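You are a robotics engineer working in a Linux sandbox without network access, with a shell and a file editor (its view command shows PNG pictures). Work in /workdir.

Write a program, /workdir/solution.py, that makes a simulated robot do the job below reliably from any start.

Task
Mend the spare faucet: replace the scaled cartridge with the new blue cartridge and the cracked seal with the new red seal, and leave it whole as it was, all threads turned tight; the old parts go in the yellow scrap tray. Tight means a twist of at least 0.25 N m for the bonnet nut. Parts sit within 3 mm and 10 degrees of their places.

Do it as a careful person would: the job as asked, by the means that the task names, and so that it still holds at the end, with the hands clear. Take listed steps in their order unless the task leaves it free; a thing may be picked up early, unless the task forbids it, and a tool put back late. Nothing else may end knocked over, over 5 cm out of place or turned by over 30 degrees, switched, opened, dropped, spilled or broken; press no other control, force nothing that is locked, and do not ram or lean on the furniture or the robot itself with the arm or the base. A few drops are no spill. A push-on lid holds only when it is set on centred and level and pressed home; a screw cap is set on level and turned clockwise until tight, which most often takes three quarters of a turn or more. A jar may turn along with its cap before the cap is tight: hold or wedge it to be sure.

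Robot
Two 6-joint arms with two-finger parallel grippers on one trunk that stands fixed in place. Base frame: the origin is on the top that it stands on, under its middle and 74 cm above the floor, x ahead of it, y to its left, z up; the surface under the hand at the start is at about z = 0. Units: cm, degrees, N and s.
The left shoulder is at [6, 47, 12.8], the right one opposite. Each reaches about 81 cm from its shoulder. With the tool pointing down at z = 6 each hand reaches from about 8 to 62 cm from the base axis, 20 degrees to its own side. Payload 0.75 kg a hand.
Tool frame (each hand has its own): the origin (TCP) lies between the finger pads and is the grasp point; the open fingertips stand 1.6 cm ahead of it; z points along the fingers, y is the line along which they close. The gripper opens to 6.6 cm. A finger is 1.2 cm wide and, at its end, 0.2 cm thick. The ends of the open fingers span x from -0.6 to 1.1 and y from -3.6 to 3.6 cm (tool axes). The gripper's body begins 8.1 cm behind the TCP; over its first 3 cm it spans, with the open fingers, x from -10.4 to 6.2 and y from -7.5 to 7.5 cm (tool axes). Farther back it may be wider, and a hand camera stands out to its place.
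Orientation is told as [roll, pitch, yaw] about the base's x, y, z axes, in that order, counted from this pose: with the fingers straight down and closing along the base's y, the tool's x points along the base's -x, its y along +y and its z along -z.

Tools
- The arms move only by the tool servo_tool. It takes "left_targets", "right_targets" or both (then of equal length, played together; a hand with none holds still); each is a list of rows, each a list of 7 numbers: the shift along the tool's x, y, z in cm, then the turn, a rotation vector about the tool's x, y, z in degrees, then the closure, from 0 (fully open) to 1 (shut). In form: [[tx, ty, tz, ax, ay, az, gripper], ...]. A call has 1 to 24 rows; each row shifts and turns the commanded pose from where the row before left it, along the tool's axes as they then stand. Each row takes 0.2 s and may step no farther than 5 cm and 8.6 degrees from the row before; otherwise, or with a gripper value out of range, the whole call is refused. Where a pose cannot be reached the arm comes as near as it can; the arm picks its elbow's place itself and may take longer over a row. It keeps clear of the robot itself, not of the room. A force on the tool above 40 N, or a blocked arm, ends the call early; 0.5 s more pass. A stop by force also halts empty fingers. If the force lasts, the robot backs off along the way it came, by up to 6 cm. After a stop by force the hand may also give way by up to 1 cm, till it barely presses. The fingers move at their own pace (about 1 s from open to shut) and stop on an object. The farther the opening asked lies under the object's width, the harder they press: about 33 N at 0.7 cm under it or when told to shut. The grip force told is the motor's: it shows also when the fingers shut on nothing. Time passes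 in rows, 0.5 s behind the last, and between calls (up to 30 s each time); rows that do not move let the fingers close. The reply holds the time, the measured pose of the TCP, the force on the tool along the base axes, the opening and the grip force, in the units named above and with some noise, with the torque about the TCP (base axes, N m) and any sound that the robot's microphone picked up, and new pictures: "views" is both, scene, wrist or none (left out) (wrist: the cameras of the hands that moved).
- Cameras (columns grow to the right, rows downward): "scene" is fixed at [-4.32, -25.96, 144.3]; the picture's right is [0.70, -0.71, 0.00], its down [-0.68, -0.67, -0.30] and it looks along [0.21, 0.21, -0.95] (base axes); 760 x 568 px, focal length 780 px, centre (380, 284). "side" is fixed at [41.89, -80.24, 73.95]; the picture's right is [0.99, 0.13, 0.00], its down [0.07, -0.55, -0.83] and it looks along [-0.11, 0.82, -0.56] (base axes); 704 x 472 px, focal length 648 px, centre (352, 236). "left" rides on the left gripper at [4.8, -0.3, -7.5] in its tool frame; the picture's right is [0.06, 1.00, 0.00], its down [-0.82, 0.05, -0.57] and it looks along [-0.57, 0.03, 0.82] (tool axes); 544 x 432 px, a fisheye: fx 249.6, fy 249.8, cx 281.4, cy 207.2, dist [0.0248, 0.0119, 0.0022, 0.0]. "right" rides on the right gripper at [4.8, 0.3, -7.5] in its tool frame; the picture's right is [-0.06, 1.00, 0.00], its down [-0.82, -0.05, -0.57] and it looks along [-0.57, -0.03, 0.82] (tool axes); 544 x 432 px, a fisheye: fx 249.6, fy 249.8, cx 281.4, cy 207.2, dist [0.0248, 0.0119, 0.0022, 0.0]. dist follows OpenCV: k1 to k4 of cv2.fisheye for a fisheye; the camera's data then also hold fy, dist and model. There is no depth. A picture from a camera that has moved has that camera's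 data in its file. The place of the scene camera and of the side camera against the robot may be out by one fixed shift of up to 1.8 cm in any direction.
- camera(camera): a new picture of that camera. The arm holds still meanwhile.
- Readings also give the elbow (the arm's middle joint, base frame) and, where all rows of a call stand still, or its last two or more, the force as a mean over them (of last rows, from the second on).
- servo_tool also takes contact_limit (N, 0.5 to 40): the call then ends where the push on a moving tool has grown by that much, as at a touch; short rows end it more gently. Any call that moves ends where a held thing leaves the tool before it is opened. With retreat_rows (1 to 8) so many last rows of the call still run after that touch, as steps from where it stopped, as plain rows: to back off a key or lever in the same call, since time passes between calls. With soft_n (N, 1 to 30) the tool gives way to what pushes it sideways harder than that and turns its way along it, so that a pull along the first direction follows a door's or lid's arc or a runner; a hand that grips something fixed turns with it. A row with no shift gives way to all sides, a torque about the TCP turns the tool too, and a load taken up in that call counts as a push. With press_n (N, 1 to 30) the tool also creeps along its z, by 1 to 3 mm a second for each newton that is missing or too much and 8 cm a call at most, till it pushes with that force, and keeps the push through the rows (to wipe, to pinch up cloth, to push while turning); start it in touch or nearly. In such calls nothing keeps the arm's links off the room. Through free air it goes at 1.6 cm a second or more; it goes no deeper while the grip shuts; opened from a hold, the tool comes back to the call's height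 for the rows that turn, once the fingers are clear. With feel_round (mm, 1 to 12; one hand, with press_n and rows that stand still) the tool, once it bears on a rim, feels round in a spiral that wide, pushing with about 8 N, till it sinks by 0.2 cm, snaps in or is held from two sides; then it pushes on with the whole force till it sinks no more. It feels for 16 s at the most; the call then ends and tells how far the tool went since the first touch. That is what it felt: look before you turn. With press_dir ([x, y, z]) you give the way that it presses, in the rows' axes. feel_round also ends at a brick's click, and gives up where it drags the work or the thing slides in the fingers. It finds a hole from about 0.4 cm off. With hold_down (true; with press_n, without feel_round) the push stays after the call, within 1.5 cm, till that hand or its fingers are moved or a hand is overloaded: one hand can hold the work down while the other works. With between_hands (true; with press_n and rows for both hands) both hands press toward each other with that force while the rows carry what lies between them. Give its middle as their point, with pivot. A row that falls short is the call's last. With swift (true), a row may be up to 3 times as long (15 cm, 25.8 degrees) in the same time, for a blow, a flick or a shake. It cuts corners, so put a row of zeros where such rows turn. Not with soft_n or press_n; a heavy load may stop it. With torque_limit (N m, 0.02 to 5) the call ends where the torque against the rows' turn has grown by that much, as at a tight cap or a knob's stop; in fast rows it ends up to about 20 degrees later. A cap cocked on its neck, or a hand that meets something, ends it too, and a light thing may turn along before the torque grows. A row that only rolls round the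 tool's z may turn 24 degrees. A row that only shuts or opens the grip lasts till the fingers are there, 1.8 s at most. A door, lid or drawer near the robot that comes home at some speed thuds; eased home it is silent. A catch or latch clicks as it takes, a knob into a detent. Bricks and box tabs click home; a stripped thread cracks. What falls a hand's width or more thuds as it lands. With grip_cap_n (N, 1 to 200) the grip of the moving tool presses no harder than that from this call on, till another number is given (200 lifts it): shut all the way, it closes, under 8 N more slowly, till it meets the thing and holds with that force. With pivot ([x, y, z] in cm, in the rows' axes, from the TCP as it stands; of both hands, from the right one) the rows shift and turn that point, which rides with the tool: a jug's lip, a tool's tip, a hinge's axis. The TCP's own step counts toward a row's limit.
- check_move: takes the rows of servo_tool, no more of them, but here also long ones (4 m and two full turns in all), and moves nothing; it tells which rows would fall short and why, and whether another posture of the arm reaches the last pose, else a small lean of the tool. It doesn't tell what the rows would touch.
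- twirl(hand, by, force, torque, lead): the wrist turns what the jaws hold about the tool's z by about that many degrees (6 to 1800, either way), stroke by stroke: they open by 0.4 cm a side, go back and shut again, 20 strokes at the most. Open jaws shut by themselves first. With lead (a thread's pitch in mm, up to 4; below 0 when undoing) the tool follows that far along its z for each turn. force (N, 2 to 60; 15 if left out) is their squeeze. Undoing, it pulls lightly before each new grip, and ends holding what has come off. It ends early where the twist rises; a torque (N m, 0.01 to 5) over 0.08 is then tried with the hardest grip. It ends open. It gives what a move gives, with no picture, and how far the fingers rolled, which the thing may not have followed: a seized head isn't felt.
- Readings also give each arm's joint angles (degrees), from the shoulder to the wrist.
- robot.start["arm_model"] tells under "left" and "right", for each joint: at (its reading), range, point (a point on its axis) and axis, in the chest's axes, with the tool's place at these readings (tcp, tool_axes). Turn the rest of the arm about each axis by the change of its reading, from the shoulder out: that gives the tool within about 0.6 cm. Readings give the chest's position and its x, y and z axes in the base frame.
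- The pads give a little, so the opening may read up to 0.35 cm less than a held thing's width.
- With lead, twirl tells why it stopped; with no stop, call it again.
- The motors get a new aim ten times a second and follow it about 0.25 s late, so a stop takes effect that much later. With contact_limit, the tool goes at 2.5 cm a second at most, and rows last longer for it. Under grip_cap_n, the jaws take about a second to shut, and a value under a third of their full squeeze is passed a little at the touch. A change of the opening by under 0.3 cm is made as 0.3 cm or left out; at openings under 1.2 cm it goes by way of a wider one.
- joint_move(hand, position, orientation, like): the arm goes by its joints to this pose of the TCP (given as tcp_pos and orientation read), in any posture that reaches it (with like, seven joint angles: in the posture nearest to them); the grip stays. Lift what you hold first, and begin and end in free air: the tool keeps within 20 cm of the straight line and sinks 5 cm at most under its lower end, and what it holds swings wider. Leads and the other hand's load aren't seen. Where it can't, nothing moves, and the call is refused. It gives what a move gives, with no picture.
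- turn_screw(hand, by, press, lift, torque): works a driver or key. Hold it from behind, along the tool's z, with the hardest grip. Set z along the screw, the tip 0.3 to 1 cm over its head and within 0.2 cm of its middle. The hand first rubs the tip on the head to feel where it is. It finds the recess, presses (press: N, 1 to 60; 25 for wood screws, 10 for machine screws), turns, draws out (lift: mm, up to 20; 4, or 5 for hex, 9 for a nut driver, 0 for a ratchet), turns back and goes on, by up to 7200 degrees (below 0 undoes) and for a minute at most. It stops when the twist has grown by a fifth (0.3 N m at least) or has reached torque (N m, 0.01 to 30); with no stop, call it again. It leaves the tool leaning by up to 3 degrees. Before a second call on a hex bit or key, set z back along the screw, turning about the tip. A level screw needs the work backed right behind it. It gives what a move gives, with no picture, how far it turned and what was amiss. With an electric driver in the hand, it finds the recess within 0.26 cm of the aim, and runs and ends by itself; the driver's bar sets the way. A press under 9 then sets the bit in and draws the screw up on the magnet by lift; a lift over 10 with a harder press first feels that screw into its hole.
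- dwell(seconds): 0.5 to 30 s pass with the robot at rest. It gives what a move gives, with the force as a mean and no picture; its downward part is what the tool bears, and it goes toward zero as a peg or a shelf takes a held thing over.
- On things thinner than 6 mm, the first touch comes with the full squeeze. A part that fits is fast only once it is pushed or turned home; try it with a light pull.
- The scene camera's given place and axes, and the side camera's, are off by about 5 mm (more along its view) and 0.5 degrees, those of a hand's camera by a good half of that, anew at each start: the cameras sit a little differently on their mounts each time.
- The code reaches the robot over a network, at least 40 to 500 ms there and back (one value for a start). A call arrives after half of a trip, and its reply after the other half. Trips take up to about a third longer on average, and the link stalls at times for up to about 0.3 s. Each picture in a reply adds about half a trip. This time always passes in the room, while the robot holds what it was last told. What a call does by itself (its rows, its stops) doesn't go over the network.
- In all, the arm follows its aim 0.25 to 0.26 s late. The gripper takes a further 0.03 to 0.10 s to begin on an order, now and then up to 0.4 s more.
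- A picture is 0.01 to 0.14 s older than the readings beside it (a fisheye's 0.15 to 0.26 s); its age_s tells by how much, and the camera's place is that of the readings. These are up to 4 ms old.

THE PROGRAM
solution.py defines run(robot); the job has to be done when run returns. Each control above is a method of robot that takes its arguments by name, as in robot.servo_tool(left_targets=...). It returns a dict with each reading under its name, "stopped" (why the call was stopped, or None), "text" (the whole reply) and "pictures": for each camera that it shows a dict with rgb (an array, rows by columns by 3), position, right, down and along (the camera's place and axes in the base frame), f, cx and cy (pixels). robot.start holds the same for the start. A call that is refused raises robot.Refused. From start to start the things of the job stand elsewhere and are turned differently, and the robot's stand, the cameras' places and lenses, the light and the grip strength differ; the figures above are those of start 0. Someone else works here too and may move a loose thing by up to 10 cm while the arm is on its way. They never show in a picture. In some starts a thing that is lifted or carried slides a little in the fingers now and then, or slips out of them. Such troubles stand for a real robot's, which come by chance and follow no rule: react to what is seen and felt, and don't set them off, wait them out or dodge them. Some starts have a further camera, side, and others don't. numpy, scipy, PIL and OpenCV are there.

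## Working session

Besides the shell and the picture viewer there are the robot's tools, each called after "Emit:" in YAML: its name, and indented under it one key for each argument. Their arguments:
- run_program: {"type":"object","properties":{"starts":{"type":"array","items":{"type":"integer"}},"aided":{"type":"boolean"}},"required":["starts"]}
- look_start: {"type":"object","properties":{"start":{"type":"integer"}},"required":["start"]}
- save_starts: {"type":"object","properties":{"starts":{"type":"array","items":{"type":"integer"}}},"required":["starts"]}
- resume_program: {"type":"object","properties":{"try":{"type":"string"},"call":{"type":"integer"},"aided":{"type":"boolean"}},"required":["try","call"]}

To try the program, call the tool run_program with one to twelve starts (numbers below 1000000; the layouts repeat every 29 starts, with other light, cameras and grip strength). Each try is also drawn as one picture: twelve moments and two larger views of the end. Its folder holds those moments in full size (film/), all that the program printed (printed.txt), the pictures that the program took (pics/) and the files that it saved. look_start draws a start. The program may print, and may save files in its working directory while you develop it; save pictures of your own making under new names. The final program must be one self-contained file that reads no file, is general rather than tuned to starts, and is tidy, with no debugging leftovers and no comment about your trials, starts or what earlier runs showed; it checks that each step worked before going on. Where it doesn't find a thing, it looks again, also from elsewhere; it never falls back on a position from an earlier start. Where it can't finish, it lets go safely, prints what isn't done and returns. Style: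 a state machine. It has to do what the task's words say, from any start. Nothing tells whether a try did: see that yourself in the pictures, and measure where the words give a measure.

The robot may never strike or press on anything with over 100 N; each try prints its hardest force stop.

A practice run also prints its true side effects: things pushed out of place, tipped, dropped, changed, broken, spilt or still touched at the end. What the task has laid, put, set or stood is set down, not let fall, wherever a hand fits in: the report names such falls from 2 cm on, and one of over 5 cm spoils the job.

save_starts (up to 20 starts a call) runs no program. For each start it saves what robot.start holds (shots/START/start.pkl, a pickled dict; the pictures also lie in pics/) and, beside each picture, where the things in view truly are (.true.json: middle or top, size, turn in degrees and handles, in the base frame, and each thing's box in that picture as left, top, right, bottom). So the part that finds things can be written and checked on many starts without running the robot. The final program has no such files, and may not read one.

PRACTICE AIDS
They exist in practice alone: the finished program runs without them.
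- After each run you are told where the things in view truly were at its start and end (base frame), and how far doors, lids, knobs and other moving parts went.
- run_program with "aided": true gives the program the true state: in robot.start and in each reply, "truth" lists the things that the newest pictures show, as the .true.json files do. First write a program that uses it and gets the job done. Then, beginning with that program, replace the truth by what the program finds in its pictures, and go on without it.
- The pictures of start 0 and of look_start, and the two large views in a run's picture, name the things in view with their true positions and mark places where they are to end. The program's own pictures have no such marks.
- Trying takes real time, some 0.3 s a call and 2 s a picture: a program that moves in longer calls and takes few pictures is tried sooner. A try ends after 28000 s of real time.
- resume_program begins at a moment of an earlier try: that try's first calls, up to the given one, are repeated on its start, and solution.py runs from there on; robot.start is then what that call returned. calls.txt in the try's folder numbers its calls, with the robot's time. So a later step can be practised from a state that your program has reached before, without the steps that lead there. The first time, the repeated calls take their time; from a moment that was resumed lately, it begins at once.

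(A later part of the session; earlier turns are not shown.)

```bash
cd /workdir && cat src/e_bench.py
```

```text
# ---------------------------------------------------------------- what is known about the things

PEGS = vec([-4, 24, 1.7], [-4, -24, 1.7])
TRAY_INSIDE = (-4.5, 4.5, -6.0, 6.0, 0.4)
PAD = vec(0.3, 0, 0.8)
TIP = FINGER[1] * [1, 0, 1]


def blueness(red, green, blue):
    return (blue - np.maximum(red, 0.5 * (red + green))) / (blue + 30)


def redness(red, green, blue):
    return (red - green - np.abs(green - blue)) / (red + 30)


def inside(box, X, margin=0.0):
    return (np.minimum(X[..., 0] - box[0], box[1] - X[..., 0]) > margin) & (np.minimum(X[..., 1] - box[2], box[3] - X[..., 1]) > margin)


class Part:
    """A thing of the job. `where` is "faucet", "hand", "loose" or None while it is not found, and `pose` counts
    from the faucet, the tool or the work frame accordingly. The point `pad` of the tool takes it `hold` above its
    foot, where it is `width` wide. It must be centred over the faucet from the height `entry` down, has gone in
    when its foot is under `sunk`, and is home at `seat`."""

    def __init__(self, name, solid, width=0.0, hold=0.0, seat=0.0, sunk=0.0, entry=0.0, symmetry=0, tint=None, pad=PAD, squeeze=200):
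        self.name, self.solid, self.width, self.hold, self.pad, self.squeeze = name, solid, width, hold, pad, squeeze
        self.seat, self.sunk, self.entry, self.symmetry, self.tint = seat, sunk, entry, symmetry, tint
        self.points = solid.edges[np.unique(np.round(solid.edges[:, :3] / 0.8), axis=0, return_index=True)[1], :3]
        self.height, self.radius = solid.edges[:, 2].max(), level_length(solid.edges[0])
        self.opening = float(np.clip(width + 1.4, 3.4, FULL_OPEN))
        self.where, self.pose = (None, None) if tint or not seat else ("faucet", upright(z=seat))

    def bulk(self, carrier=upright()):
        return Solid(bulk=self.solid.bulk).moved(carrier @ self.pose)

    def grasp(self, heading, lean):
        """A tool pose in the part's own frame."""
        R = attitude(heading, lean)
        return Pose(UP * self.hold - R @ self.pad, R)

    def stance(self):
        """How it stands on a level top: the lever tips onto its handle."""
        return Pose(vec(0, 0, 0.28), rot_y(-11)) if self.solid is LEVER else upright()


class Bench:
    """Keeps the places of the faucet and the parts, and finds them in views."""

    def __init__(self):
        self.faucet, self.nudge = upright(), np.zeros(3)
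        self.lever = Part("lever", LEVER, 2.8, 1.3, 14.6, 15.3, 15.95, symmetry=360)
        self.dome = Part("dome", DOME, 5.2, 2.5, 9.9, 10.6, 13.0)
        self.nut = Part("bonnet nut", NUT, 4.4, 1.45, 10.3, 11.15, 12.7)
        self.old_seal = Part("cracked seal", SEAL, 2.9, 0.08, 12.27, pad=TIP - [0.15, 0, 0], squeeze=10)
        self.old_cartridge = Part("scaled cartridge", CARTRIDGE, 0.9, 6.6, 8.45, symmetry=90)
        self.cartridge = Part("new cartridge", CARTRIDGE, 0.9, 6.6, 8.45, 8.85, 11.3, symmetry=90, tint=blueness)
        self.seal = Part("new seal", SEAL, 2.9, 0.2, 12.27, 12.7, 13.4, tint=redness, pad=vec(0.45, 0, 1.3), squeeze=10)
        self.tray = Part("tray", TRAY, symmetry=180)
        self.parts = [self.lever, self.dome, self.nut, self.old_seal, self.old_cartridge, self.cartridge, self.seal, self.tray]

    def at(self, where, but=None):
        return [part for part in self.parts if part.where == where and part is not but]

    def axis(self):
        """The faucet's pose as the last close view showed it."""
        return self.faucet.plus(self.nudge)

    def pose_of(self, part):
        return self.axis() @ part.pose if part.where == "faucet" else part.pose

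    def column(self):
        return sum((part.solid.moved(part.pose) for part in self.at("faucet")), BODY)

    def top(self):
        return self.column().edges[:, 2].max()

    def loose_bulk(self, but=None):
        return sum((part.bulk() for part in self.at("loose", but) if part is not self.tray), Solid())

    def faucet_bulk(self, but=None):
        body = Solid(bulk=BODY.bulk + [lambda X: (np.abs(X - [-1.5, 0, 2.2]) < [8.4, 7.4, 1.4]).all(-1)])
        return sum((part.bulk(self.axis()) for part in self.at("faucet", but)), body.moved(self.axis()))

    def obstacles(self, but=None):
        """Points on everything that stands up from the board."""
        pegs = [peg + 0.6 * UP for peg in PEGS if not (but and but.where == "loose" and level_length(peg - but.pose.p) < 1.2)]
        points = [self.faucet.place(np.vstack([BODY.edges[::29, :3], SLAB_RIM[0][::2]])), *pegs]
        return np.vstack(points + [self.pose_of(part).place(part.points) for part in self.at("faucet", but) + self.at("loose", but)])

    def in_tray(self, p, margin=0.0):
        return self.tray.pose is not None and inside(TRAY_INSIDE, self.tray.pose.local(p), margin)

    def ground(self, p, part):
        """The height of what the part would stand on here."""
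        if part is not self.tray and inside(SLAB, self.faucet.local(p)):
            return SLAB[4]
        if part is not self.tray and self.in_tray(p):
            return self.tray.pose.p[2] + TRAY_INSIDE[4]
        if part is self.seal and level_length(PEGS - p).min() < 1.2:
            return PEGS[0, 2]
        return BOARD[4] * inside(BOARD, p)

    def board_spots(self, sign):
        spots = grid(np.arange(-9, 13.1, 1.5), sign * np.arange(10, 27.1, 1.4), [BOARD[4]])
        return [p for p in spots if not self.in_tray(p, -1) and not inside(SLAB, self.faucet.local(p))]

    def tray_spots(self):
        return list(self.tray.pose.place(grid(np.arange(-2, 2.1, 1.0), np.arange(-3.5, 3.6, 1.0), [TRAY_INSIDE[4]])))

    # ---- sighting things that are about where they were

    def sight_faucet(self, view, cover=Solid()):
        """Tells whether the faucet shows where the landmarks put it; else it is looked for all round."""
        pose, share = fit_solid(view, self.column(), self.faucet, doubt_of([0.15, 0.15, 0.12], [0.1, 0.1, 0.4]), cover)
        shift, slab_seen = pose.p - self.faucet.p, view.marks[1:].sum() > 20
        dbg("  faucet %.2f" % share, self.faucet.p[:2], "%.1f" % self.faucet.yaw, "shift", shift, truth_faucet())  # DEV
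        if share > 0.33:
            self.nudge = shift * (0.5 if slab_seen else 1.0)
        elif not slab_seen:
            faucet, quality = find_slab(view, self.faucet)
            dbg("  SLAB search", faucet.p, faucet.yaw, quality)  # DEV
            if quality > 0.25:
                self.faucet, self.nudge = faucet, np.zeros(3)
            return False
        return True

    def sight_loose(self, view, part, slack=0.5):
        cover = self.loose_bulk(part) + self.faucet_bulk()
        turn = vec(0.3, 0.3, 4.0) if part.pose.tilt < 5 else vec(1.5, 1.5, 4.0)
        pose, share = fit_solid(view, part.solid, part.pose, doubt_of([slack, slack, 0.2], turn), cover)
        dbg("  loose", part.name, "%.2f" % share, pose.p, "%.0f/%.0f" % (pose.yaw, pose.tilt), "moved", pose.p - part.pose.p, truth_part(part))  # DEV
        if share > 0.33:
            part.pose = pose
        return share > 0.33

    def sight_held(self, view, arm):
        part, tool = arm.held, arm.pose()
        doubt = doubt_of([0.12, 0.05, 0.12], [0.8, 2.0, 1.0], part.pose.p - part.pad)
        cover = Solid(bulk=self.faucet_bulk().bulk).moved(tool.inverse())
        pose, share = fit_solid(view.posed(arm.mount), part.solid, part.pose, doubt, cover)
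        if share < 0.5:
            slid = fit_solid(view.posed(arm.mount), part.solid, part.pose, doubt * [4, 1, 4, 1, 5, 2], cover)
            pose, share = slid if slid[1] > share + 0.08 else (pose, share)
        dbg("  held", part.name, "%.2f" % share, (tool @ pose).p, "tilt %.1f" % (tool @ pose).tilt, "slid", pose.p - part.pose.p, truth_part(part))  # DEV
        if share > 0.28:
            part.pose = pose

    def sight_lug(self, view, pose):
        """Seen from the side, how much more clearly a cartridge's lug shows along the pose's x than against it."""
        cover = self.faucet_bulk() + Solid(bulk=CARTRIDGE.bulk).moved(pose)
        doubt = doubt_of([0.02] * 3, [0.1, 0.1, 1.5])
        along, against = (scan_solid(view, LUG, pose @ upright(yaw=yaw), doubt, cover, 200)[1] for yaw in (0, 180))
        dbg("  lug %.2f %.2f yaw %.0f" % (along, against, pose.yaw), truth_part(self.cartridge))  # DEV
        return along - against

    def gauge(self, view, part, low, high, cover=Solid(), slack=1.0):
        """The height of a part's foot on the faucet's axis, and how well it shows there."""
        axis, cover = self.axis(), cover + self.faucet_bulk(part)
        doubt = doubt_of([0.06 * slack, 0.06 * slack, 0.2], [slack, slack, 1.5 * slack])
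        fits = [fit_solid(view, part.solid, axis @ upright(z=z), doubt, cover) for z in np.arange(low, high + 0.3, 0.6)]
        pose, share = max(fits, key=lambda fit: fit[1])
        dbg("  gauge", part.name, "%.2f" % share, axis.local(pose.p), "tilt %.1f" % pose.tilt, truth_part(part))  # DEV
        return axis.local(pose.p)[2], share

    # ---- searching

    def stances(self, part, p, fallen):
        """The ways a part may stand, or lie, with its middle over p."""
        p = vec(p[0], p[1], self.ground(p, part))
        if fallen:
            turns = [rot_z(yaw) @ rot_y(90) for yaw in range(0, 360, 15)]
            return [Pose(p + part.radius * UP - R[:, 2] * min(part.height / 2, 2.0), R) for R in turns]
        return [upright(*p, yaw) @ part.stance() for yaw in range(0, part.symmetry or 1, 15)]

    def tinted_spots(self, views, part):
        """Where small patches of the part's colour show in the views, the clearest first."""
        xs, ys, window = np.arange(-32, 22, 0.4), np.arange(-72, 34, 0.4), np.ones((13, 13), np.uint8)
        cells, total = grid(xs, ys, [2.3]).reshape(len(xs), len(ys), 3), 0
        for view in views:
            tint = np.maximum(part.tint(*cv2.split(view.soft)) - 0.03, 0) * view.clear
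            strength = sample(tint, view.project(cells))
            total = total + cv2.GaussianBlur(strength, (0, 0), 3.0) - 3 * cv2.GaussianBlur(strength, (0, 0), 12.0)
        peaks = (total == cv2.dilate(total, window)) & (total > 0.008) & inside((-32, BOARD[1] + 1, -48, 14), cells)
        dbg("  spots", part.name, np.sort(total[peaks])[::-1][:4], cells[peaks][np.argsort(-total[peaks])[:1]], truth_part(part))  # DEV
        return list(cells[peaks][np.argsort(-total[peaks])[:3]])

    def search(self, view, part, centre, radius):
        """Tries the part all round a place; returns the best pose and the share of its edges seen there."""
        cover, doubt = self.loose_bulk(part) + self.faucet_bulk(), doubt_of([0.9, 0.9, 0.2], [0.3, 0.3, 6.0])
        around, fits = grid(*[np.arange(-12, 12.1, 2.0)] * 2, [0]), [(upright(*centre), 0.0)]
        for fallen in (False, True)[:1 + (part.height > part.radius and part.solid is not LEVER)]:
            poses = [pose for shift in around[level_length(around) <= radius] for pose in self.stances(part, centre + shift, fallen)]
            poses = [pose for pose in poses if not any(test(pose.place(part.points)).any() for test in cover.bulk)]
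            scans = sorted((scan_solid(view, part.solid, pose, doubt, cover, 400) for pose in poses), key=lambda scan: -scan[1])
            fits += [fit_solid(view, part.solid, pose, doubt_of([0.3, 0.3, 0.2], [0.3, 0.3, 5.0]), cover) for pose, _ in scans[:6]]
            dbg("  SEARCH", part.name, radius, fallen, *["%.2f %s %.0f" % (s, p.p, p.yaw) for p, s in sorted(fits[-6:], key=lambda f: -f[1])[:2]], truth_part(part))  # DEV
            if max(share for _, share in fits) > 0.55:
                break
        return max(fits, key=lambda fit: fit[1])

    def sight_tray(self, view, anew=False):
        """Tells whether the tray shows; with `anew` it is first looked for all round by its colour."""
        if anew:
            pose, quality = find_tray(view)
            dbg("  TRAY", pose.p, pose.yaw, quality)  # DEV
            if quality < 0.3:
                return False
            self.tray.where, self.tray.pose = "loose", pose.at_height(self.ground(pose.p, self.tray))
        return self.sight_loose(view, self.tray) or anew
```

```bash
cd /workdir && cat src/f_hand.py
```

```text
# ---------------------------------------------------------------- handling the parts

def clearance(tool, opening, things):
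    """How far the points stay from the hand, taken as boxes (x from, x to, half width, z from, z to)."""
    half = opening / 2
    x0, x1, wide, z0, z1 = vec([-0.5, 1.0, half + 0.8, 0.6, 1.6], [-0.8, 1.2, half + 1.8, -0.9, 0.6],
                               [-1.5, 1.8, half + 3.0, -2.8, -0.9], [-2.5, 2.5, half + 4.2, -8.1, -2.8],
                               [2.5, 6.4, 2.2, -8.1, -7.0], [-10.4, 6.2, 7.5, -18.0, -8.1]).T
    x, y, z = tool.local(things[level_length(things - tool.p) < 16]).T[..., None]
    gaps = np.maximum([np.maximum(x0 - x, x - x1), np.abs(y) - wide, np.maximum(z0 - z, z - z1)], 0)
    return np.sqrt((gaps ** 2).sum(0).min(initial=99))


class Hand(Arm):
    """An arm that finds, takes, sets down and fits parts."""

    def lean(self):
        """How far the tool has to lean to reach over the faucet."""
        return float(np.clip(20 + 1.8 * (level_length(self.bench.faucet.p - self.shoulder()) - 55), 20, 36))

    def facing(self):
        return self.outward(self.bench.faucet.p) - self.bench.faucet.yaw

    def hover(self, tool):
        return next((tool.back(distance) for distance in (8.5, 6.5) if self.reaches(tool.back(distance))), tool.back(4.5))

    def choose(self, options, opening, but=None, merits=None):
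        """Each option is a list of tool poses. Returns the index of the one with the most room and the least twist
        among those that the arm can reach, or None."""
        things = self.bench.obstacles(but)
        rooms = np.array([min(clearance(tool, opening, things) for tool in tools) for tools in options])
        twists = np.array([max(abs(self.twist(tool)) for tool in tools) for tools in options])
        ranks = np.minimum(rooms, 1.5) - 0.005 * twists + (0 if merits is None else np.array(merits))
        refusals = 0
        for k in np.argsort(-ranks):
            tools = options[k]
            if rooms[k] > 0.1 and refusals < 12 and all(self.reaches(tool.back(up)) for tool in tools for up in (0, 5)):
                if self.may_pass(self.route(tools[0].back(5)) + tools[:1]):
                    dbg("  chose", k, "of", len(options), "room %.1f twist %.0f" % (rooms[k], twists[k]))  # DEV
                    return k
                refusals += 1
        return None

    # ---- looking

    def overlook(self, p, distance, turn=0):
        """A view down onto a place."""
        tools = [Pose(vec(p[0], p[1], 2), attitude(self.outward(p) + turn + swing, lean)).back(distance + more)
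                 for more in (0, 5, 10) for lean in (10, 25, 40) for swing in (0, -30, 30, -60, 60)]
        k = self.choose([[tool] for tool in tools], FULL_OPEN + 3, merits=-0.1 * np.arange(len(tools)))
        if k is None:
            raise Trouble("the %s hand gets no view of %s" % (self.side, np.round(p[:2])))
        return self.travel(tools[k], look=True)

    def over_faucet(self):
        """A view of the faucet from close above."""
        tool = self.bench.axis() @ Pose(UP * 16, attitude(self.facing(), self.lean()))
        view = self.travel(tool.back(4), look=True)
        self.renew(view)
        return view

    def renew(self, view):
        """Sights the held part and the faucet."""
        if self.held:
            self.bench.sight_held(view, self)
        if not self.bench.sight_faucet(view, self.held.bulk(self.pose()) if self.held else Solid()):
            raise Trouble("the faucet is not seen where it was")

    def find(self, part):
        """Looks for a part where it was last, then round about from two sides, then over this hand's side of the bench."""
        bench, last = self.bench, [part.pose.p] if part.pose else []
        note("find " + part.name, self)  # DEV
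        self.closure = 0.0
        if last and level_length(last[0] - bench.faucet.p) < 7:
            foot, share = bench.gauge(self.over_faucet(), part, part.seat, bench.top(), slack=3.0)
            if share > 0.4:
                part.where, part.pose = "faucet", upright(z=foot)
                return
        if last and self.confirm(part, last[0]):
            return
        areas = [vec(x, y * self.sign, 0) for x, y in ((0, 18), (-14, 20), (-4, 34), (-14, 0), (8, 0), (0, -16))]
        for centre, turn in [(p, turn) for p in last for turn in (-40, 40)] + [(p, 0) for p in areas]:
            view = self.overlook(centre, 22, turn)
            leads = bench.tinted_spots([view], part) if part.tint else []
            if any(self.confirm(part, lead) for lead in leads):
                return
            pose, share = bench.search(view, part, centre, 12)
            if share > 0.3 and self.confirm(part, pose.place(UP * min(part.height / 2, 2.0))):
                return
        raise Trouble("the %s is not to be found" % part.name)

    def confirm(self, part, p):
        pose, share = self.bench.search(self.overlook(p, 9 + part.height), part, p, 3)
        if share > 0.45:
            part.where, part.pose = "loose", pose
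        return share > 0.45

    def find_tray(self):
        tray = self.bench.tray
        for centre, turn in [(tray.pose.p, turn) for turn in (0, 50) if tray.pose] + [(vec(x, 20, 0), 0) for x in (6, -6)]:
            if self.bench.sight_tray(self.overlook(centre, 19, turn), anew=True):
                return
        raise Trouble("the tray is not to be found")

    def find_lug(self, part):
        """Looks at a standing cartridge from two sides till its lug stands out, and turns the part's pose to it."""
        votes = {}
        for yaw in (0, 90):
            tools = [part.pose @ part.grasp(yaw + heading, lean).back(distance)
                     for distance in (3.5, 6) for lean in (25, 15) for heading in (90, 270)]
            k = self.choose([[tool] for tool in tools], part.opening, part, -0.3 * np.arange(len(tools)))
            if k is not None:
                self.closure = 1 - part.opening / FULL_OPEN
                view = self.travel(tools[k], look=True)
                self.sight(view, part)
                vote = self.bench.sight_lug(view, part.pose @ upright(yaw=yaw))
                votes[yaw + 180 * (vote < 0)] = abs(vote)
                if abs(vote) > 0.35:
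                    break
        part.pose = part.pose @ upright(yaw=max(votes, key=votes.get, default=0))

    def sight(self, view, part):
        """Renews the place of a part that the hand is making for."""
        if part.where == "faucet":
            self.renew(view)
        elif not self.bench.sight_loose(view, part):
            part.where = None
            raise Trouble("the %s is not where it was" % part.name)

    # ---- taking and setting down

    def choose_grasp(self, part, grasps):
        tools = [self.bench.pose_of(part) @ grasp for grasp in grasps]
        k = self.choose([[tool] for tool in tools], part.opening, part)
        return None if k is None else grasps[k]

    def approach(self, part, grasp):
        """Brings the open hand to a grasp, sighting the part twice on the way."""
        self.closure = 1 - part.opening / FULL_OPEN
        self.sight(self.travel(self.hover(self.bench.pose_of(part) @ grasp), look=True), part)
        self.sight(self.move((self.bench.pose_of(part) @ grasp).back(2.8), look=True), part)
        self.move(self.bench.pose_of(part) @ grasp, step=1.0)
        self.settle(self.bench.pose_of(part) @ grasp, 0.12)

    def seize(self, part, grasp, width=None):
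        """Shuts the hand and tells whether it holds the part."""
        pose = self.pose().inverse() @ self.bench.pose_of(part)
        self.grip(0, grip_cap_n=part.squeeze)
        note("seized " + part.name, self)  # DEV
        if abs(self.width + 0.1 - (width or part.width)) > 0.5:
            self.grip(part.opening)
            return False
        nominal = grasp.inverse()
        part.where, part.pose = "hand", nominal.plus((pose.p - nominal.p) * [1, 0, 1])
        self.held, self.held_width = part, self.width
        return True

    def take(self, part, grasp, width=None):
        if grasp is None:
            raise Trouble("the %s hand cannot get at the %s" % (self.side, part.name))
        self.approach(part, grasp)
        if not self.seize(part, grasp, width):
            part.where, part.pose = None, self.bench.pose_of(part)
            self.move(self.pose().back(4))
            raise Trouble("the %s was missed" % part.name)

    def carried(self):
        return self.pose() @ self.held.pose

    def raise_by(self, height, step=0.7):
        view = self.move(self.pose().plus(height * UP), step=step, look=True)
        self.bench.sight_held(view, self)
        return view

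    def pull_off(self):
        """Draws the held part straight up off the faucet."""
        self.raise_by(self.bench.top() + 1.0 - self.carried().p[2])
        note("pulled off", self)  # DEV

    def release(self, where):
        """Opens the hand; the part stays on the faucet or loose."""
        part, pose, self.held = self.held, self.carried(), None
        part.where, part.pose = where, upright(z=self.bench.axis().local(pose.p)[2]) if where == "faucet" else pose
        self.grip(part.opening)

    def put(self, spots, next_grasp=None):
        """Stands the held part on the best of the spots, turned so that `next_grasp` can be made there."""
        part, bench = self.held, self.bench
        held, things = part.pose.inverse(), cKDTree(bench.obstacles()[:, :2])
        others = np.array([bench.faucet.p] + [other.pose.p for other in bench.at("loose")])
        places, merits = [], []
        for p in spots:
            for swing in range(-90, 91, 30):
                turned_away = 180 * (held.R[:, 2] @ attitude(held.yaw)[:, 0] > 0.3)
                place = upright(*p, self.outward(p) + swing + turned_away - (next_grasp or held).yaw) @ part.stance()
                points = place.place(part.points)
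                room = things.query(points[:, :2])[0].min()
                if room > 0.6 and (bench.in_tray(p) or inside(BOARD, points, 0.3).all()):
                    places.append(place)
                    apart, far = level_length(others - p).min(), level_length(p - self.shoulder())
                    merits.append(0.5 * min(room, 2.0) + 0.04 * min(apart, 12) - 0.05 * max(far - 44, 0))
        options = [[place @ grasp for grasp in (held, next_grasp) if grasp] for place in places]
        k = self.choose(options, part.opening, merits=merits) if places else None
        if k is None:
            raise Trouble("there is no room to set the %s down" % part.name)
        place, in_tray = places[k], bench.in_tray(places[k].p)
        view = self.travel(self.eased((place @ held).plus(7 * UP)), look=True)
        bench.sight_held(view, self)
        if in_tray:
            place = bench.tray.pose.inverse() @ place
            if not bench.sight_tray(view):
                raise Trouble("the tray is not where it was")
            place = bench.tray.pose @ place
        tool = place @ part.pose.inverse()
        self.move(tool.plus(0.9 * UP), step=2.0)
        self.settle(tool.plus(0.9 * UP), 0.25, 0.4, tries=2)
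        if self.sink(tool.plus(-0.4 * UP), 0.65) > 1.1:
            raise Trouble("the %s does not come down on its spot" % part.name)
        note("down " + part.name, self)  # DEV
        self.release("loose")
        part.pose = place.plus((part.pose.p - place.p) * [1, 1, 0])
        if not bench.sight_loose(self.move(self.pose().back(5), step=2.0, look=True), part, 0.3):
            part.where = None

    # ---- fitting

    def fitting(self, foot):
        """The tool's pose that holds the part upright on the faucet's axis, with its foot at this height."""
        held = self.held.pose.inverse()
        return self.bench.axis() @ upright(z=foot, yaw=0 if self.held.symmetry else self.facing() - held.yaw) @ held

    def foot(self):
        """The height of the held part's foot on the faucet, by a new view."""
        self.renew(self.look())
        return self.bench.axis().local(self.carried().p)[2]

    def centre(self, foot, tolerance):
        self.renew(self.move(self.fitting(foot), step=1.2, look=True))
        for _ in range(3):
            miss = self.bench.axis().local(self.carried().p)
            dbg("  centre", foot, miss)  # DEV
            if level_length(miss) < tolerance:
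                break
            self.settle(self.fitting(foot), 0.6 * tolerance, 0.2, tries=3)
            self.renew(self.look())

    def fit(self):
        """Lowers the held part onto the faucet till it has gone in."""
        part, clear = self.held, self.bench.top() + 0.7
        aside = self.fitting(clear + 0.5)
        self.renew(self.travel(aside.plus(4 * unit((self.shoulder() - aside.p) * [1, 1, 0])), look=True))
        if part.entry + 1.0 < clear:
            self.centre(clear, 0.2)
        self.centre(part.entry + 0.45, 0.08)
        self.sink(self.fitting(part.sunk - 0.9))
        note("sunk " + part.name, self)  # DEV
        for options in (dict(force=8), dict(force=12, feel_round=4), None):
            if self.foot() < part.sunk:
                return
            if options:
                self.press(**options)
                note("pressed %s" % options, self)  # DEV
        raise Trouble("the %s does not go onto the faucet" % part.name)

    def tamp(self, part, opening, force):
        """Presses a part home from above with the fingertips."""
        R = attitude(self.facing(), self.lean())

        def touching():
            return self.bench.axis() @ Pose(UP * (part.pose.p[2] + part.height) - R @ TIP, R)

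        self.renew(self.move(self.pose().at_height(touching().p[2] + 1.5), touching().plus(1.2 * UP), step=1.5, look=True))
        self.grip(opening, grip_cap_n=200)
        self.settle(touching().plus(0.5 * UP), 0.1, 0.25)
        self.sink(touching().plus(-0.2 * UP))
        self.press(force)
        note("tamped %s %d" % (part.name, force), self)  # DEV
        self.move(self.pose().plus(2 * UP), step=0.7)
        self.closure = 0.0

    def seated(self, part):
        """Backs off, and tells whether the part shows at its seat."""
        foot, share = self.bench.gauge(self.over_faucet(), part, part.seat, part.sunk + 0.6)
        if share > 0.3:
            part.pose = upright(z=foot)
        return abs(foot - part.seat) < 0.25 if share > 0.3 else None

    # ---- turning the nut

    def above_nut(self):
        """Poses from which the hand comes down round the nut, straightening as it goes."""
        return [self.bench.axis() @ Pose(UP * z, attitude(self.facing(), lean)) for z, lean in ((18.5, 15), (15.0, 4), (12.6, 0))]

    def enter_nut(self):
        self.closure = 1 - self.bench.nut.opening / FULL_OPEN
        self.renew(self.travel(self.above_nut()[0], look=True))
        self.move(*self.above_nut()[1:], step=1.5)

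    def leave_nut(self):
        self.grip(self.bench.nut.opening)
        self.roll(0)
        self.move(*self.above_nut()[1::-1], step=1.5)

    def regrip_nut(self, angle):
        """Opens, rolls the wrist to the angle, centres it and grips anew; returns the height of the nut's foot."""
        nut = self.bench.nut
        if self.closure > 0.99:
            self.grip(nut.opening)
        if not self.roll(angle, look=True):
            raise Trouble("the hand does not roll freely round the nut")
        view = self.look(self.reply["pictures"][self.side])
        self.renew(view)
        foot, share = self.bench.gauge(view, nut, nut.pose.p[2], nut.pose.p[2])
        if share > 0.3:
            nut.pose = upright(z=foot)
        self.settle(Pose(self.above_nut()[2].p, attitude(self.pose().yaw)), 0.1, 0.3, tries=2)
        if abs(self.grip(0, grip_cap_n=200) + 0.1 - nut.width) > 0.5:
            raise Trouble("the nut is not between the fingers")
        note("regripped", self)  # DEV
        return nut.pose.p[2]
```

```bash
cd /workdir && cat src/g_job.py; cat dev_head.py dev_tail.py build.py
```

```text
# ---------------------------------------------------------------- the job as a state machine

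class Job:
    """Each state is a method that returns the next one's name, or raises Trouble and is entered again."""
    STEPS = {"survey": "find the faucet", "lever_off": "take the lever off", "dome_off": "take the dome off",
             "undo_nut": "undo the bonnet nut", "nut_off": "take the nut off", "scrap_seal": "scrap the cracked seal",
             "scrap_cartridge": "scrap the scaled cartridge", "ready_cartridge": "get the new cartridge ready",
             "fit_cartridge": "fit the new cartridge", "fit_seal": "fit the new seal", "nut_on": "put the nut on",
             "tighten_nut": "tighten the nut", "dome_on": "put the dome on", "lever_on": "put the lever on",
             "check": "check the work"}
    STROKE = 165

    def __init__(self, robot):
        self.robot, self.bench, self.hands, self.visits = robot, Bench(), {}, Counter()

    def use(self, side=None):
        """The hand on that side, or else the one nearer to the faucet; the other one withdraws."""
        left, right = (level_length(self.bench.faucet.p - self.hands[s].shoulder()) for s in ("left", "right"))
        side = side or ("right" if right < left - 4 else "left")
        self.hands["right" if side == "left" else "left"].rest()
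        return self.hands[side]

    def survey(self):
        bench, pictures = self.bench, self.robot.start["pictures"]
        if self.visits["survey"] > 1:
            pictures = {name: self.robot.camera(camera=name)["pictures"][name] for name in pictures}
        fixed = [View(pictures[name]) for name in ("scene", "side") if name in pictures]
        frame, quality = find_board(fixed[0])
        if quality < 0.5 and len(fixed) > 1:
            frame, quality = find_board(fixed[1])
        dbg("board", frame.p, frame.yaw, quality)  # DEV
        self.hands = self.hands or {side: Hand(self.robot, side, frame, bench) for side in ("left", "right")}
        if quality < 0.4:
            for hand in self.hands.values():
                hand.frame = upright(30)
                hand.rest()
            raise Trouble("the board with the faucet is not to be found")
        views = [view.posed(frame.inverse() @ view.pose) for view in fixed]
        for side, hand in self.hands.items():
            hand.frame = frame
            views.append(hand.look(pictures[side]))
        bench.sight_tray(views[-2], anew=True) or bench.sight_tray(views[0], anew=True)
        for part in (bench.cartridge, bench.seal):
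            part.pose = next((upright(*p) for p in bench.tinted_spots(views, part)), None)
        hand = self.use()
        if hand.side == "left":
            hand.find_tray()
        else:
            hand.find(bench.cartridge)
        return "lever_off"

    # ---- taking it apart

    def park(self, hand, part, heading):
        """Takes a part off the faucet and stands it on the board."""
        if part.where is None:
            hand.find(part)
        if part.where == "faucet":
            hand.take(part, part.grasp(heading, hand.lean()))
            hand.pull_off()
        if part.where == "hand":
            hand.put(self.bench.board_spots(hand.sign))

    def lever_off(self):
        self.park(self.use(), self.bench.lever, 0)
        return "dome_off"

    def dome_off(self):
        hand = self.use()
        self.park(hand, self.bench.dome, hand.facing())
        return "undo_nut"

    def undo_nut(self):
        hand = self.use()
        hand.enter_nut()
        try:
            for _ in range(6 if self.visits["nut_off"] == 0 else 2):
                hand.regrip_nut(-self.STROKE)
                hand.roll(self.STROKE)
        finally:
            hand.leave_nut()
        return "nut_off"

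    def nut_off(self):
        hand, nut = self.use(), self.bench.nut
        if nut.where == "faucet":
            hand.take(nut, nut.grasp(hand.facing(), hand.lean()))
            before = hand.foot()
            hand.renew(hand.raise_by(0.9, step=0.25))
            if hand.carried().p[2] - hand.bench.axis().p[2] < before + 0.3:
                hand.sink(hand.fitting(before))
                hand.release("faucet")
                return "undo_nut"
            hand.pull_off()
        self.park(hand, nut, hand.facing())
        return "scrap_seal"

    def scrap(self, hand, part):
        """Sees to it that a part which is off the faucet ends in the tray."""
        if part.where is None:
            hand.find(part)
        if part.where == "loose" and not self.bench.in_tray(part.pose.p, 0.8):
            self.pick_up(hand, part, [part.grasp(heading, 15) for heading in range(0, 360, part.symmetry or 15)])
        if part.where == "hand":
            hand.find_tray()
            hand.put(self.bench.tray_spots())
        if part.where != "loose" or not self.bench.in_tray(part.pose.p, 0.8):
            raise Trouble("the %s is not seen in the tray" % part.name)

    def scrap_seal(self):
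        hand, bench = self.use("left"), self.bench
        seal, cartridge = bench.old_seal, bench.old_cartridge
        if seal.where == "faucet":
            grasp = seal.grasp(hand.facing(), hand.lean() - 6)
            hand.approach(seal, grasp)
            for _ in range(6):
                hand.renew(hand.look())
                hand.settle(bench.pose_of(seal) @ grasp, 0.12, 0.05)
                if not hand.seize(seal, grasp):
                    grasp = grasp.plus(-0.12 * UP)
                    continue
                view = hand.raise_by(1.3, step=0.3)
                foot, share = bench.gauge(view, cartridge, cartridge.seat, cartridge.seat + 1.2, seal.bulk(hand.pose()))
                if foot < cartridge.seat + 0.45 or share < 0.2:
                    break
                hand.sink(bench.axis() @ upright(z=seal.seat - 0.2) @ grasp)
                hand.release("faucet")
                seal.pose, grasp = upright(z=seal.seat), grasp.plus(0.12 * UP)
            else:
                raise Trouble("the cracked seal does not come off alone")
            hand.pull_off()
        self.scrap(hand, seal)
        return "scrap_cartridge"

    def scrap_cartridge(self):
        hand, part = self.use("left"), self.bench.old_cartridge
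        if part.where == "faucet":
            hand.take(part, part.grasp(-90, hand.lean()))
            hand.pull_off()
        self.scrap(hand, part)
        return "ready_cartridge"

    # ---- building it up

    def pick_up(self, hand, part, grasps):
        """Lifts a loose part by one of the grasps; one that has fallen over is stood up first."""
        if part.pose.tilt > 45:
            self.stand_up(hand, part)
        hand.take(part, hand.choose_grasp(part, grasps))
        hand.raise_by(3.0)

    def stand_up(self, hand, part):
        hold, width = (5.0, 1.92) if part.solid is CARTRIDGE else (part.hold, part.width)
        turns = [attitude(bearing(part.pose.R[:, 2]) + swing, lean) for swing, lean in ((180, 35), (0, -35))]
        grasps = [part.pose.inverse() @ Pose(part.pose.place(hold * UP) - R @ PAD, R) for R in turns]
        hand.take(part, hand.choose_grasp(part, grasps), width)
        hand.raise_by(3.0)
        hand.put(self.bench.board_spots(hand.sign))
        part.where = None
        hand.find(part)

    def ready_cartridge(self):
        """Has the new cartridge stand so that the hand can take it with the lug turned as the faucet needs it."""
        hand, part = self.use("right"), self.bench.cartridge
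        if part.where == "hand":
            hand.put(self.bench.board_spots(hand.sign))
        if part.where is None:
            hand.find(part)
        if part.where == "faucet":
            return "fit_cartridge"
        if part.pose.tilt > 45:
            self.stand_up(hand, part)
        hand.find_lug(part)
        wanted = part.grasp(90, hand.lean())
        if hand.choose_grasp(part, [wanted]):
            return "fit_cartridge"
        self.pick_up(hand, part, [part.grasp(heading, lean) for heading in (0, 90, 180, 270) for lean in (15, 0)])
        hand.put(self.bench.board_spots(hand.sign), wanted)
        return "ready_cartridge"

    def refit(self, hand, part, grasps):
        """Brings a part onto the faucet and lets it go there."""
        if part.where is None:
            hand.find(part)
        if part.where == "loose":
            self.pick_up(hand, part, grasps)
        if part.where == "faucet" and part.pose.p[2] > part.sunk:
            hand.take(part, part.grasp(grasps[0].yaw if part.symmetry else hand.facing(), hand.lean()))
            hand.pull_off()
        if part.where == "hand":
            hand.fit()
            hand.press(6)
            hand.follow([hand.q])
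            hand.release("faucet")

    def any_heading(self, hand, part):
        return [part.grasp(heading, hand.lean()) for heading in range(0, 360, 15)]

    def fit_cartridge(self):
        hand, part = self.use("right"), self.bench.cartridge
        if part.where is None or (part.where == "hand" and self.visits["fit_cartridge"] % 3 == 0):
            return "ready_cartridge"
        self.refit(hand, part, [part.grasp(90, hand.lean())])
        if hand.seated(part) is False:
            hand.tamp(part, 0, 15)
            if not hand.seated(part):
                raise Trouble("the new cartridge is not home")
        part.pose = upright(z=part.seat)
        return "fit_seal"

    def fit_seal(self):
        hand, part = self.use("right"), self.bench.seal
        self.refit(hand, part, self.any_heading(hand, part))
        if not hand.seated(part):
            hand.tamp(part, 2.3, 12)
            if not hand.seated(part):
                part.where, part.pose = None, self.bench.pose_of(part)
                raise Trouble("the new seal is not home")
        part.pose = upright(z=part.seat)
        return "nut_on"

    def nut_on(self):
        hand = self.use()
        self.refit(hand, self.bench.nut, self.any_heading(hand, self.bench.nut))
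        return "tighten_nut"

    def tighten_nut(self):
        hand, nut = self.use(), self.bench.nut
        hand.enter_nut()
        try:
            for _ in range(9):
                foot = hand.regrip_nut(self.STROKE)
                if hand.roll(-self.STROKE, pace=10, torque_limit=0.3):
                    continue
                note("stop", hand)  # DEV
                if foot > nut.seat + 0.35:
                    hand.roll(self.STROKE)
                    continue
                hand.regrip_nut(0)
                if not hand.roll(-16, pace=1.5, torque_limit=0.33):
                    note("tight", hand)  # DEV
                    torque_test(hand)  # DEV
                    nut.pose = upright(z=nut.seat)
                    return "dome_on"
                note("not tight", hand)  # DEV
        finally:
            hand.leave_nut()
        raise Trouble("the nut does not get tight")

    def snap_on(self, hand, part, grasps, opening):
        """Fits a part and presses it till it snaps."""
        if part.where != "faucet":
            hand.heard = ""
        self.refit(hand, part, grasps)
        for force in (26, 30, 30):
            if "snap" not in hand.heard:
                hand.tamp(part, opening, force)
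        if hand.seated(part) is False or "snap" not in hand.heard:
            raise Trouble("the %s does not snap home" % part.name)
        part.pose = upright(z=part.seat)

    def dome_on(self):
        hand = self.use()
        self.snap_on(hand, self.bench.dome, self.any_heading(hand, self.bench.dome), 2.9)
        return "lever_on"

    def lever_on(self):
        hand = self.use()
        self.snap_on(hand, self.bench.lever, [self.bench.lever.grasp(0, hand.lean())], 1.3)
        return "check"

    def check(self):
        hand, bench = self.use("left"), self.bench
        for part in (bench.old_seal, bench.old_cartridge):
            if part.where == "loose":
                view = hand.overlook(part.pose.p, 14)
                if not bench.sight_loose(view, part):
                    part.where = None
                if not bench.sight_tray(view):
                    hand.find_tray()
            self.scrap(hand, part)
        hand.rest()
        return "done"

    # ---- after trouble

    def recover(self):
        for hand in self.hands.values():
            if hand.held is None and hand.closure > 0.99:
                hand.grip(min(max(hand.width, hand.held_width) + 1.4, FULL_OPEN))

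    def give_up(self, state):
        for hand in self.hands.values():
            for step in (lambda: hand.held and hand.put(self.bench.board_spots(hand.sign)), hand.rest):
                try:
                    step()
                except (Trouble, self.robot.Refused) as trouble:
                    print("while letting go:", trouble)
        names = list(self.STEPS)
        print("Not done:", "; ".join(self.STEPS[name] for name in names[names.index(state):]))


def run(robot):
    job, state = Job(robot), "survey"
    while state != "done":
        job.visits[state] += 1
        if job.visits[state] > 7:
            return job.give_up(state)
        try:
            entered(job, state)  # DEV
            job.recover()
            state = getattr(job, state)()
        except (Trouble, robot.Refused) as trouble:
            print("%s: %s" % (job.STEPS[state], trouble))
            dbg("TROUBLE", state, trouble)  # DEV
    print("The faucet is mended.")
import pickle, time, traceback, sys, os, builtins  # DEV
LOG, DBG, NCALL, TRUE, FRAME = [], [], [0], {}, [np.zeros(3)]  # DEV
np.set_printoptions(precision=2, suppress=True, linewidth=220)  # DEV
START = int(os.getcwd().split("start")[-1].split("_")[0]) if "runs" in os.getcwd() else 0  # DEV
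def dbg(*a):  # DEV
    if not DBG: DBG.append(open("dbg.txt", "w") if "runs" in os.getcwd() else sys.stdout)  # DEV
    builtins.print(*a, file=DBG[0], flush=True)  # DEV
def learn(r):  # DEV
    things = [t for t in r.get("truth") or [] if "centre" in t]  # DEV
    if not TRUE and things: FRAME[0] = np.array([*[t for t in things if t["name"] == "faucet dome"][0]["centre"][:2], 0.0])  # DEV
    for t in TRUE.values(): t["new"] = False  # DEV
    for t in things: TRUE[t["name"]] = dict(t, c=np.array(t["centre"]) - FRAME[0], new=True)  # DEV
def truth_faucet():  # DEV
    b = TRUE.get("spare faucet body")  # DEV
    return "T %s %d" % ((b["c"] + rot_z(b["yaw"] + 90) @ [1.5, 0, 0])[:2], b["yaw"] + 90) if b else ""  # DEV
def truth_part(part):  # DEV
    key = {"new cartridge": "blue cart", "new seal": "red seal"}.get(part.name, part.name)  # DEV
    for n, t in TRUE.items():  # DEV
        if key in n:  # DEV
            p = t["c"] - rot_z(t["yaw"] + 90) @ [0.15 * ("cart" in n) - 3.15 * ("lever" in n), 0, 0]; p[2] = t["foot_top_z"][0]  # DEV
            return "T%s %s %d/%d" % ("" if t["new"] else "(old)", p, wrap(t["yaw"] + 90), t["tilt"])  # DEV
    return ""  # DEV
def logged(arm, rows, options):  # DEV
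    r = arm.reply; NCALL[0] += 1  # DEV
    if r.get("pictures"): learn(r)  # DEV
    LOG.append(("call", arm.side, rows, options, {k: v for k, v in r.items() if k != "pictures"}, tuple(arm.pose())))  # DEV
    text = [l[:170] for l in r["text"].split("\n") if ("out of reach" in l or not l.startswith(("left_", "right_", "chest", "t:", "stops so far", "left joints", "right joints")))]  # DEV
    if text: dbg("   TEXT #%d" % NCALL[0], text)  # DEV
def logged_picture(arm, r):  # DEV
    NCALL[0] += 1; learn(r); return r  # DEV
def logged_look(arm, view, picture):  # DEV
    b = arm.bench  # DEV
    LOG.append(("look", arm.side, picture, dict(n=NCALL[0], t=arm.reply["t"], w=arm.width, camera=tuple(view.pose), mount=tuple(arm.mount), faucet=tuple(b.faucet), marks=view.marks, truth=copy.deepcopy(TRUE), parts={p.name: (p.where, p.pose and tuple(p.pose)) for p in b.parts})))  # DEV
def note(tag, arm):  # DEV
    pose = arm.pose(); r = arm.reply; s = arm.side  # DEV
    dbg("==", tag, "t", r["t"], "#%d" % NCALL[0], s[0], pose.p, "h%d l%d" % (pose.yaw, 180 - pose.tilt), "w", arm.width, "F", r[s + "_wrist_force"], r[s + "_ft_torque"][2])  # DEV
    LOG.append(("note", tag))  # DEV
def dump(robot):  # DEV
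    pickle.dump((robot.start, LOG), open("log.pkl", "wb"))  # DEV
def entered(job, state):
    dbg("######", state, job.visits[state], "t", max([h.reply["t"] for h in job.hands.values()], default=0), "#%d" % NCALL[0])
    LOG.append(("note", "state " + state))
def torque_test(hand):
    if START % 2: return
    hand.regrip_nut(0)
    for k in range(9):
        hand.send([[0, 0, 0, 0, 0, 2.5, 1.0]] + hand.still(2))
        note("torque %d roll %.1f" % (k, hand.rolled()), hand)
        if level_length(hand.pose().p - hand.bench.axis().p) > 0.55: break
    hand.renew(hand.look())
_run = run
def run(robot):
    learn(robot.start)
    try:
        _run(robot)
    except Exception:
        dbg(traceback.format_exc()); print(traceback.format_exc()[-200:])
    dump(robot)
import sys,glob,re
# build.py dev <extra file> | final
mode=sys.argv[1]; parts=[open(f).read() for f in sorted(glob.glob('/workdir/src/*.py'))]
if mode!='final':
    parts.insert(1,open('/workdir/dev_head.py').read())
    for f in sys.argv[2:]: parts.append('\n\n'+open(f).read())
src=''.join(parts)
if mode=='final': src=''.join(l for l in src.splitlines(True) if '# DEV' not in l)
compile(src,'solution.py','exec')
open('/workdir/solution.py' if mode!='lib' else '/workdir/lib.py','w').write(src)
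```

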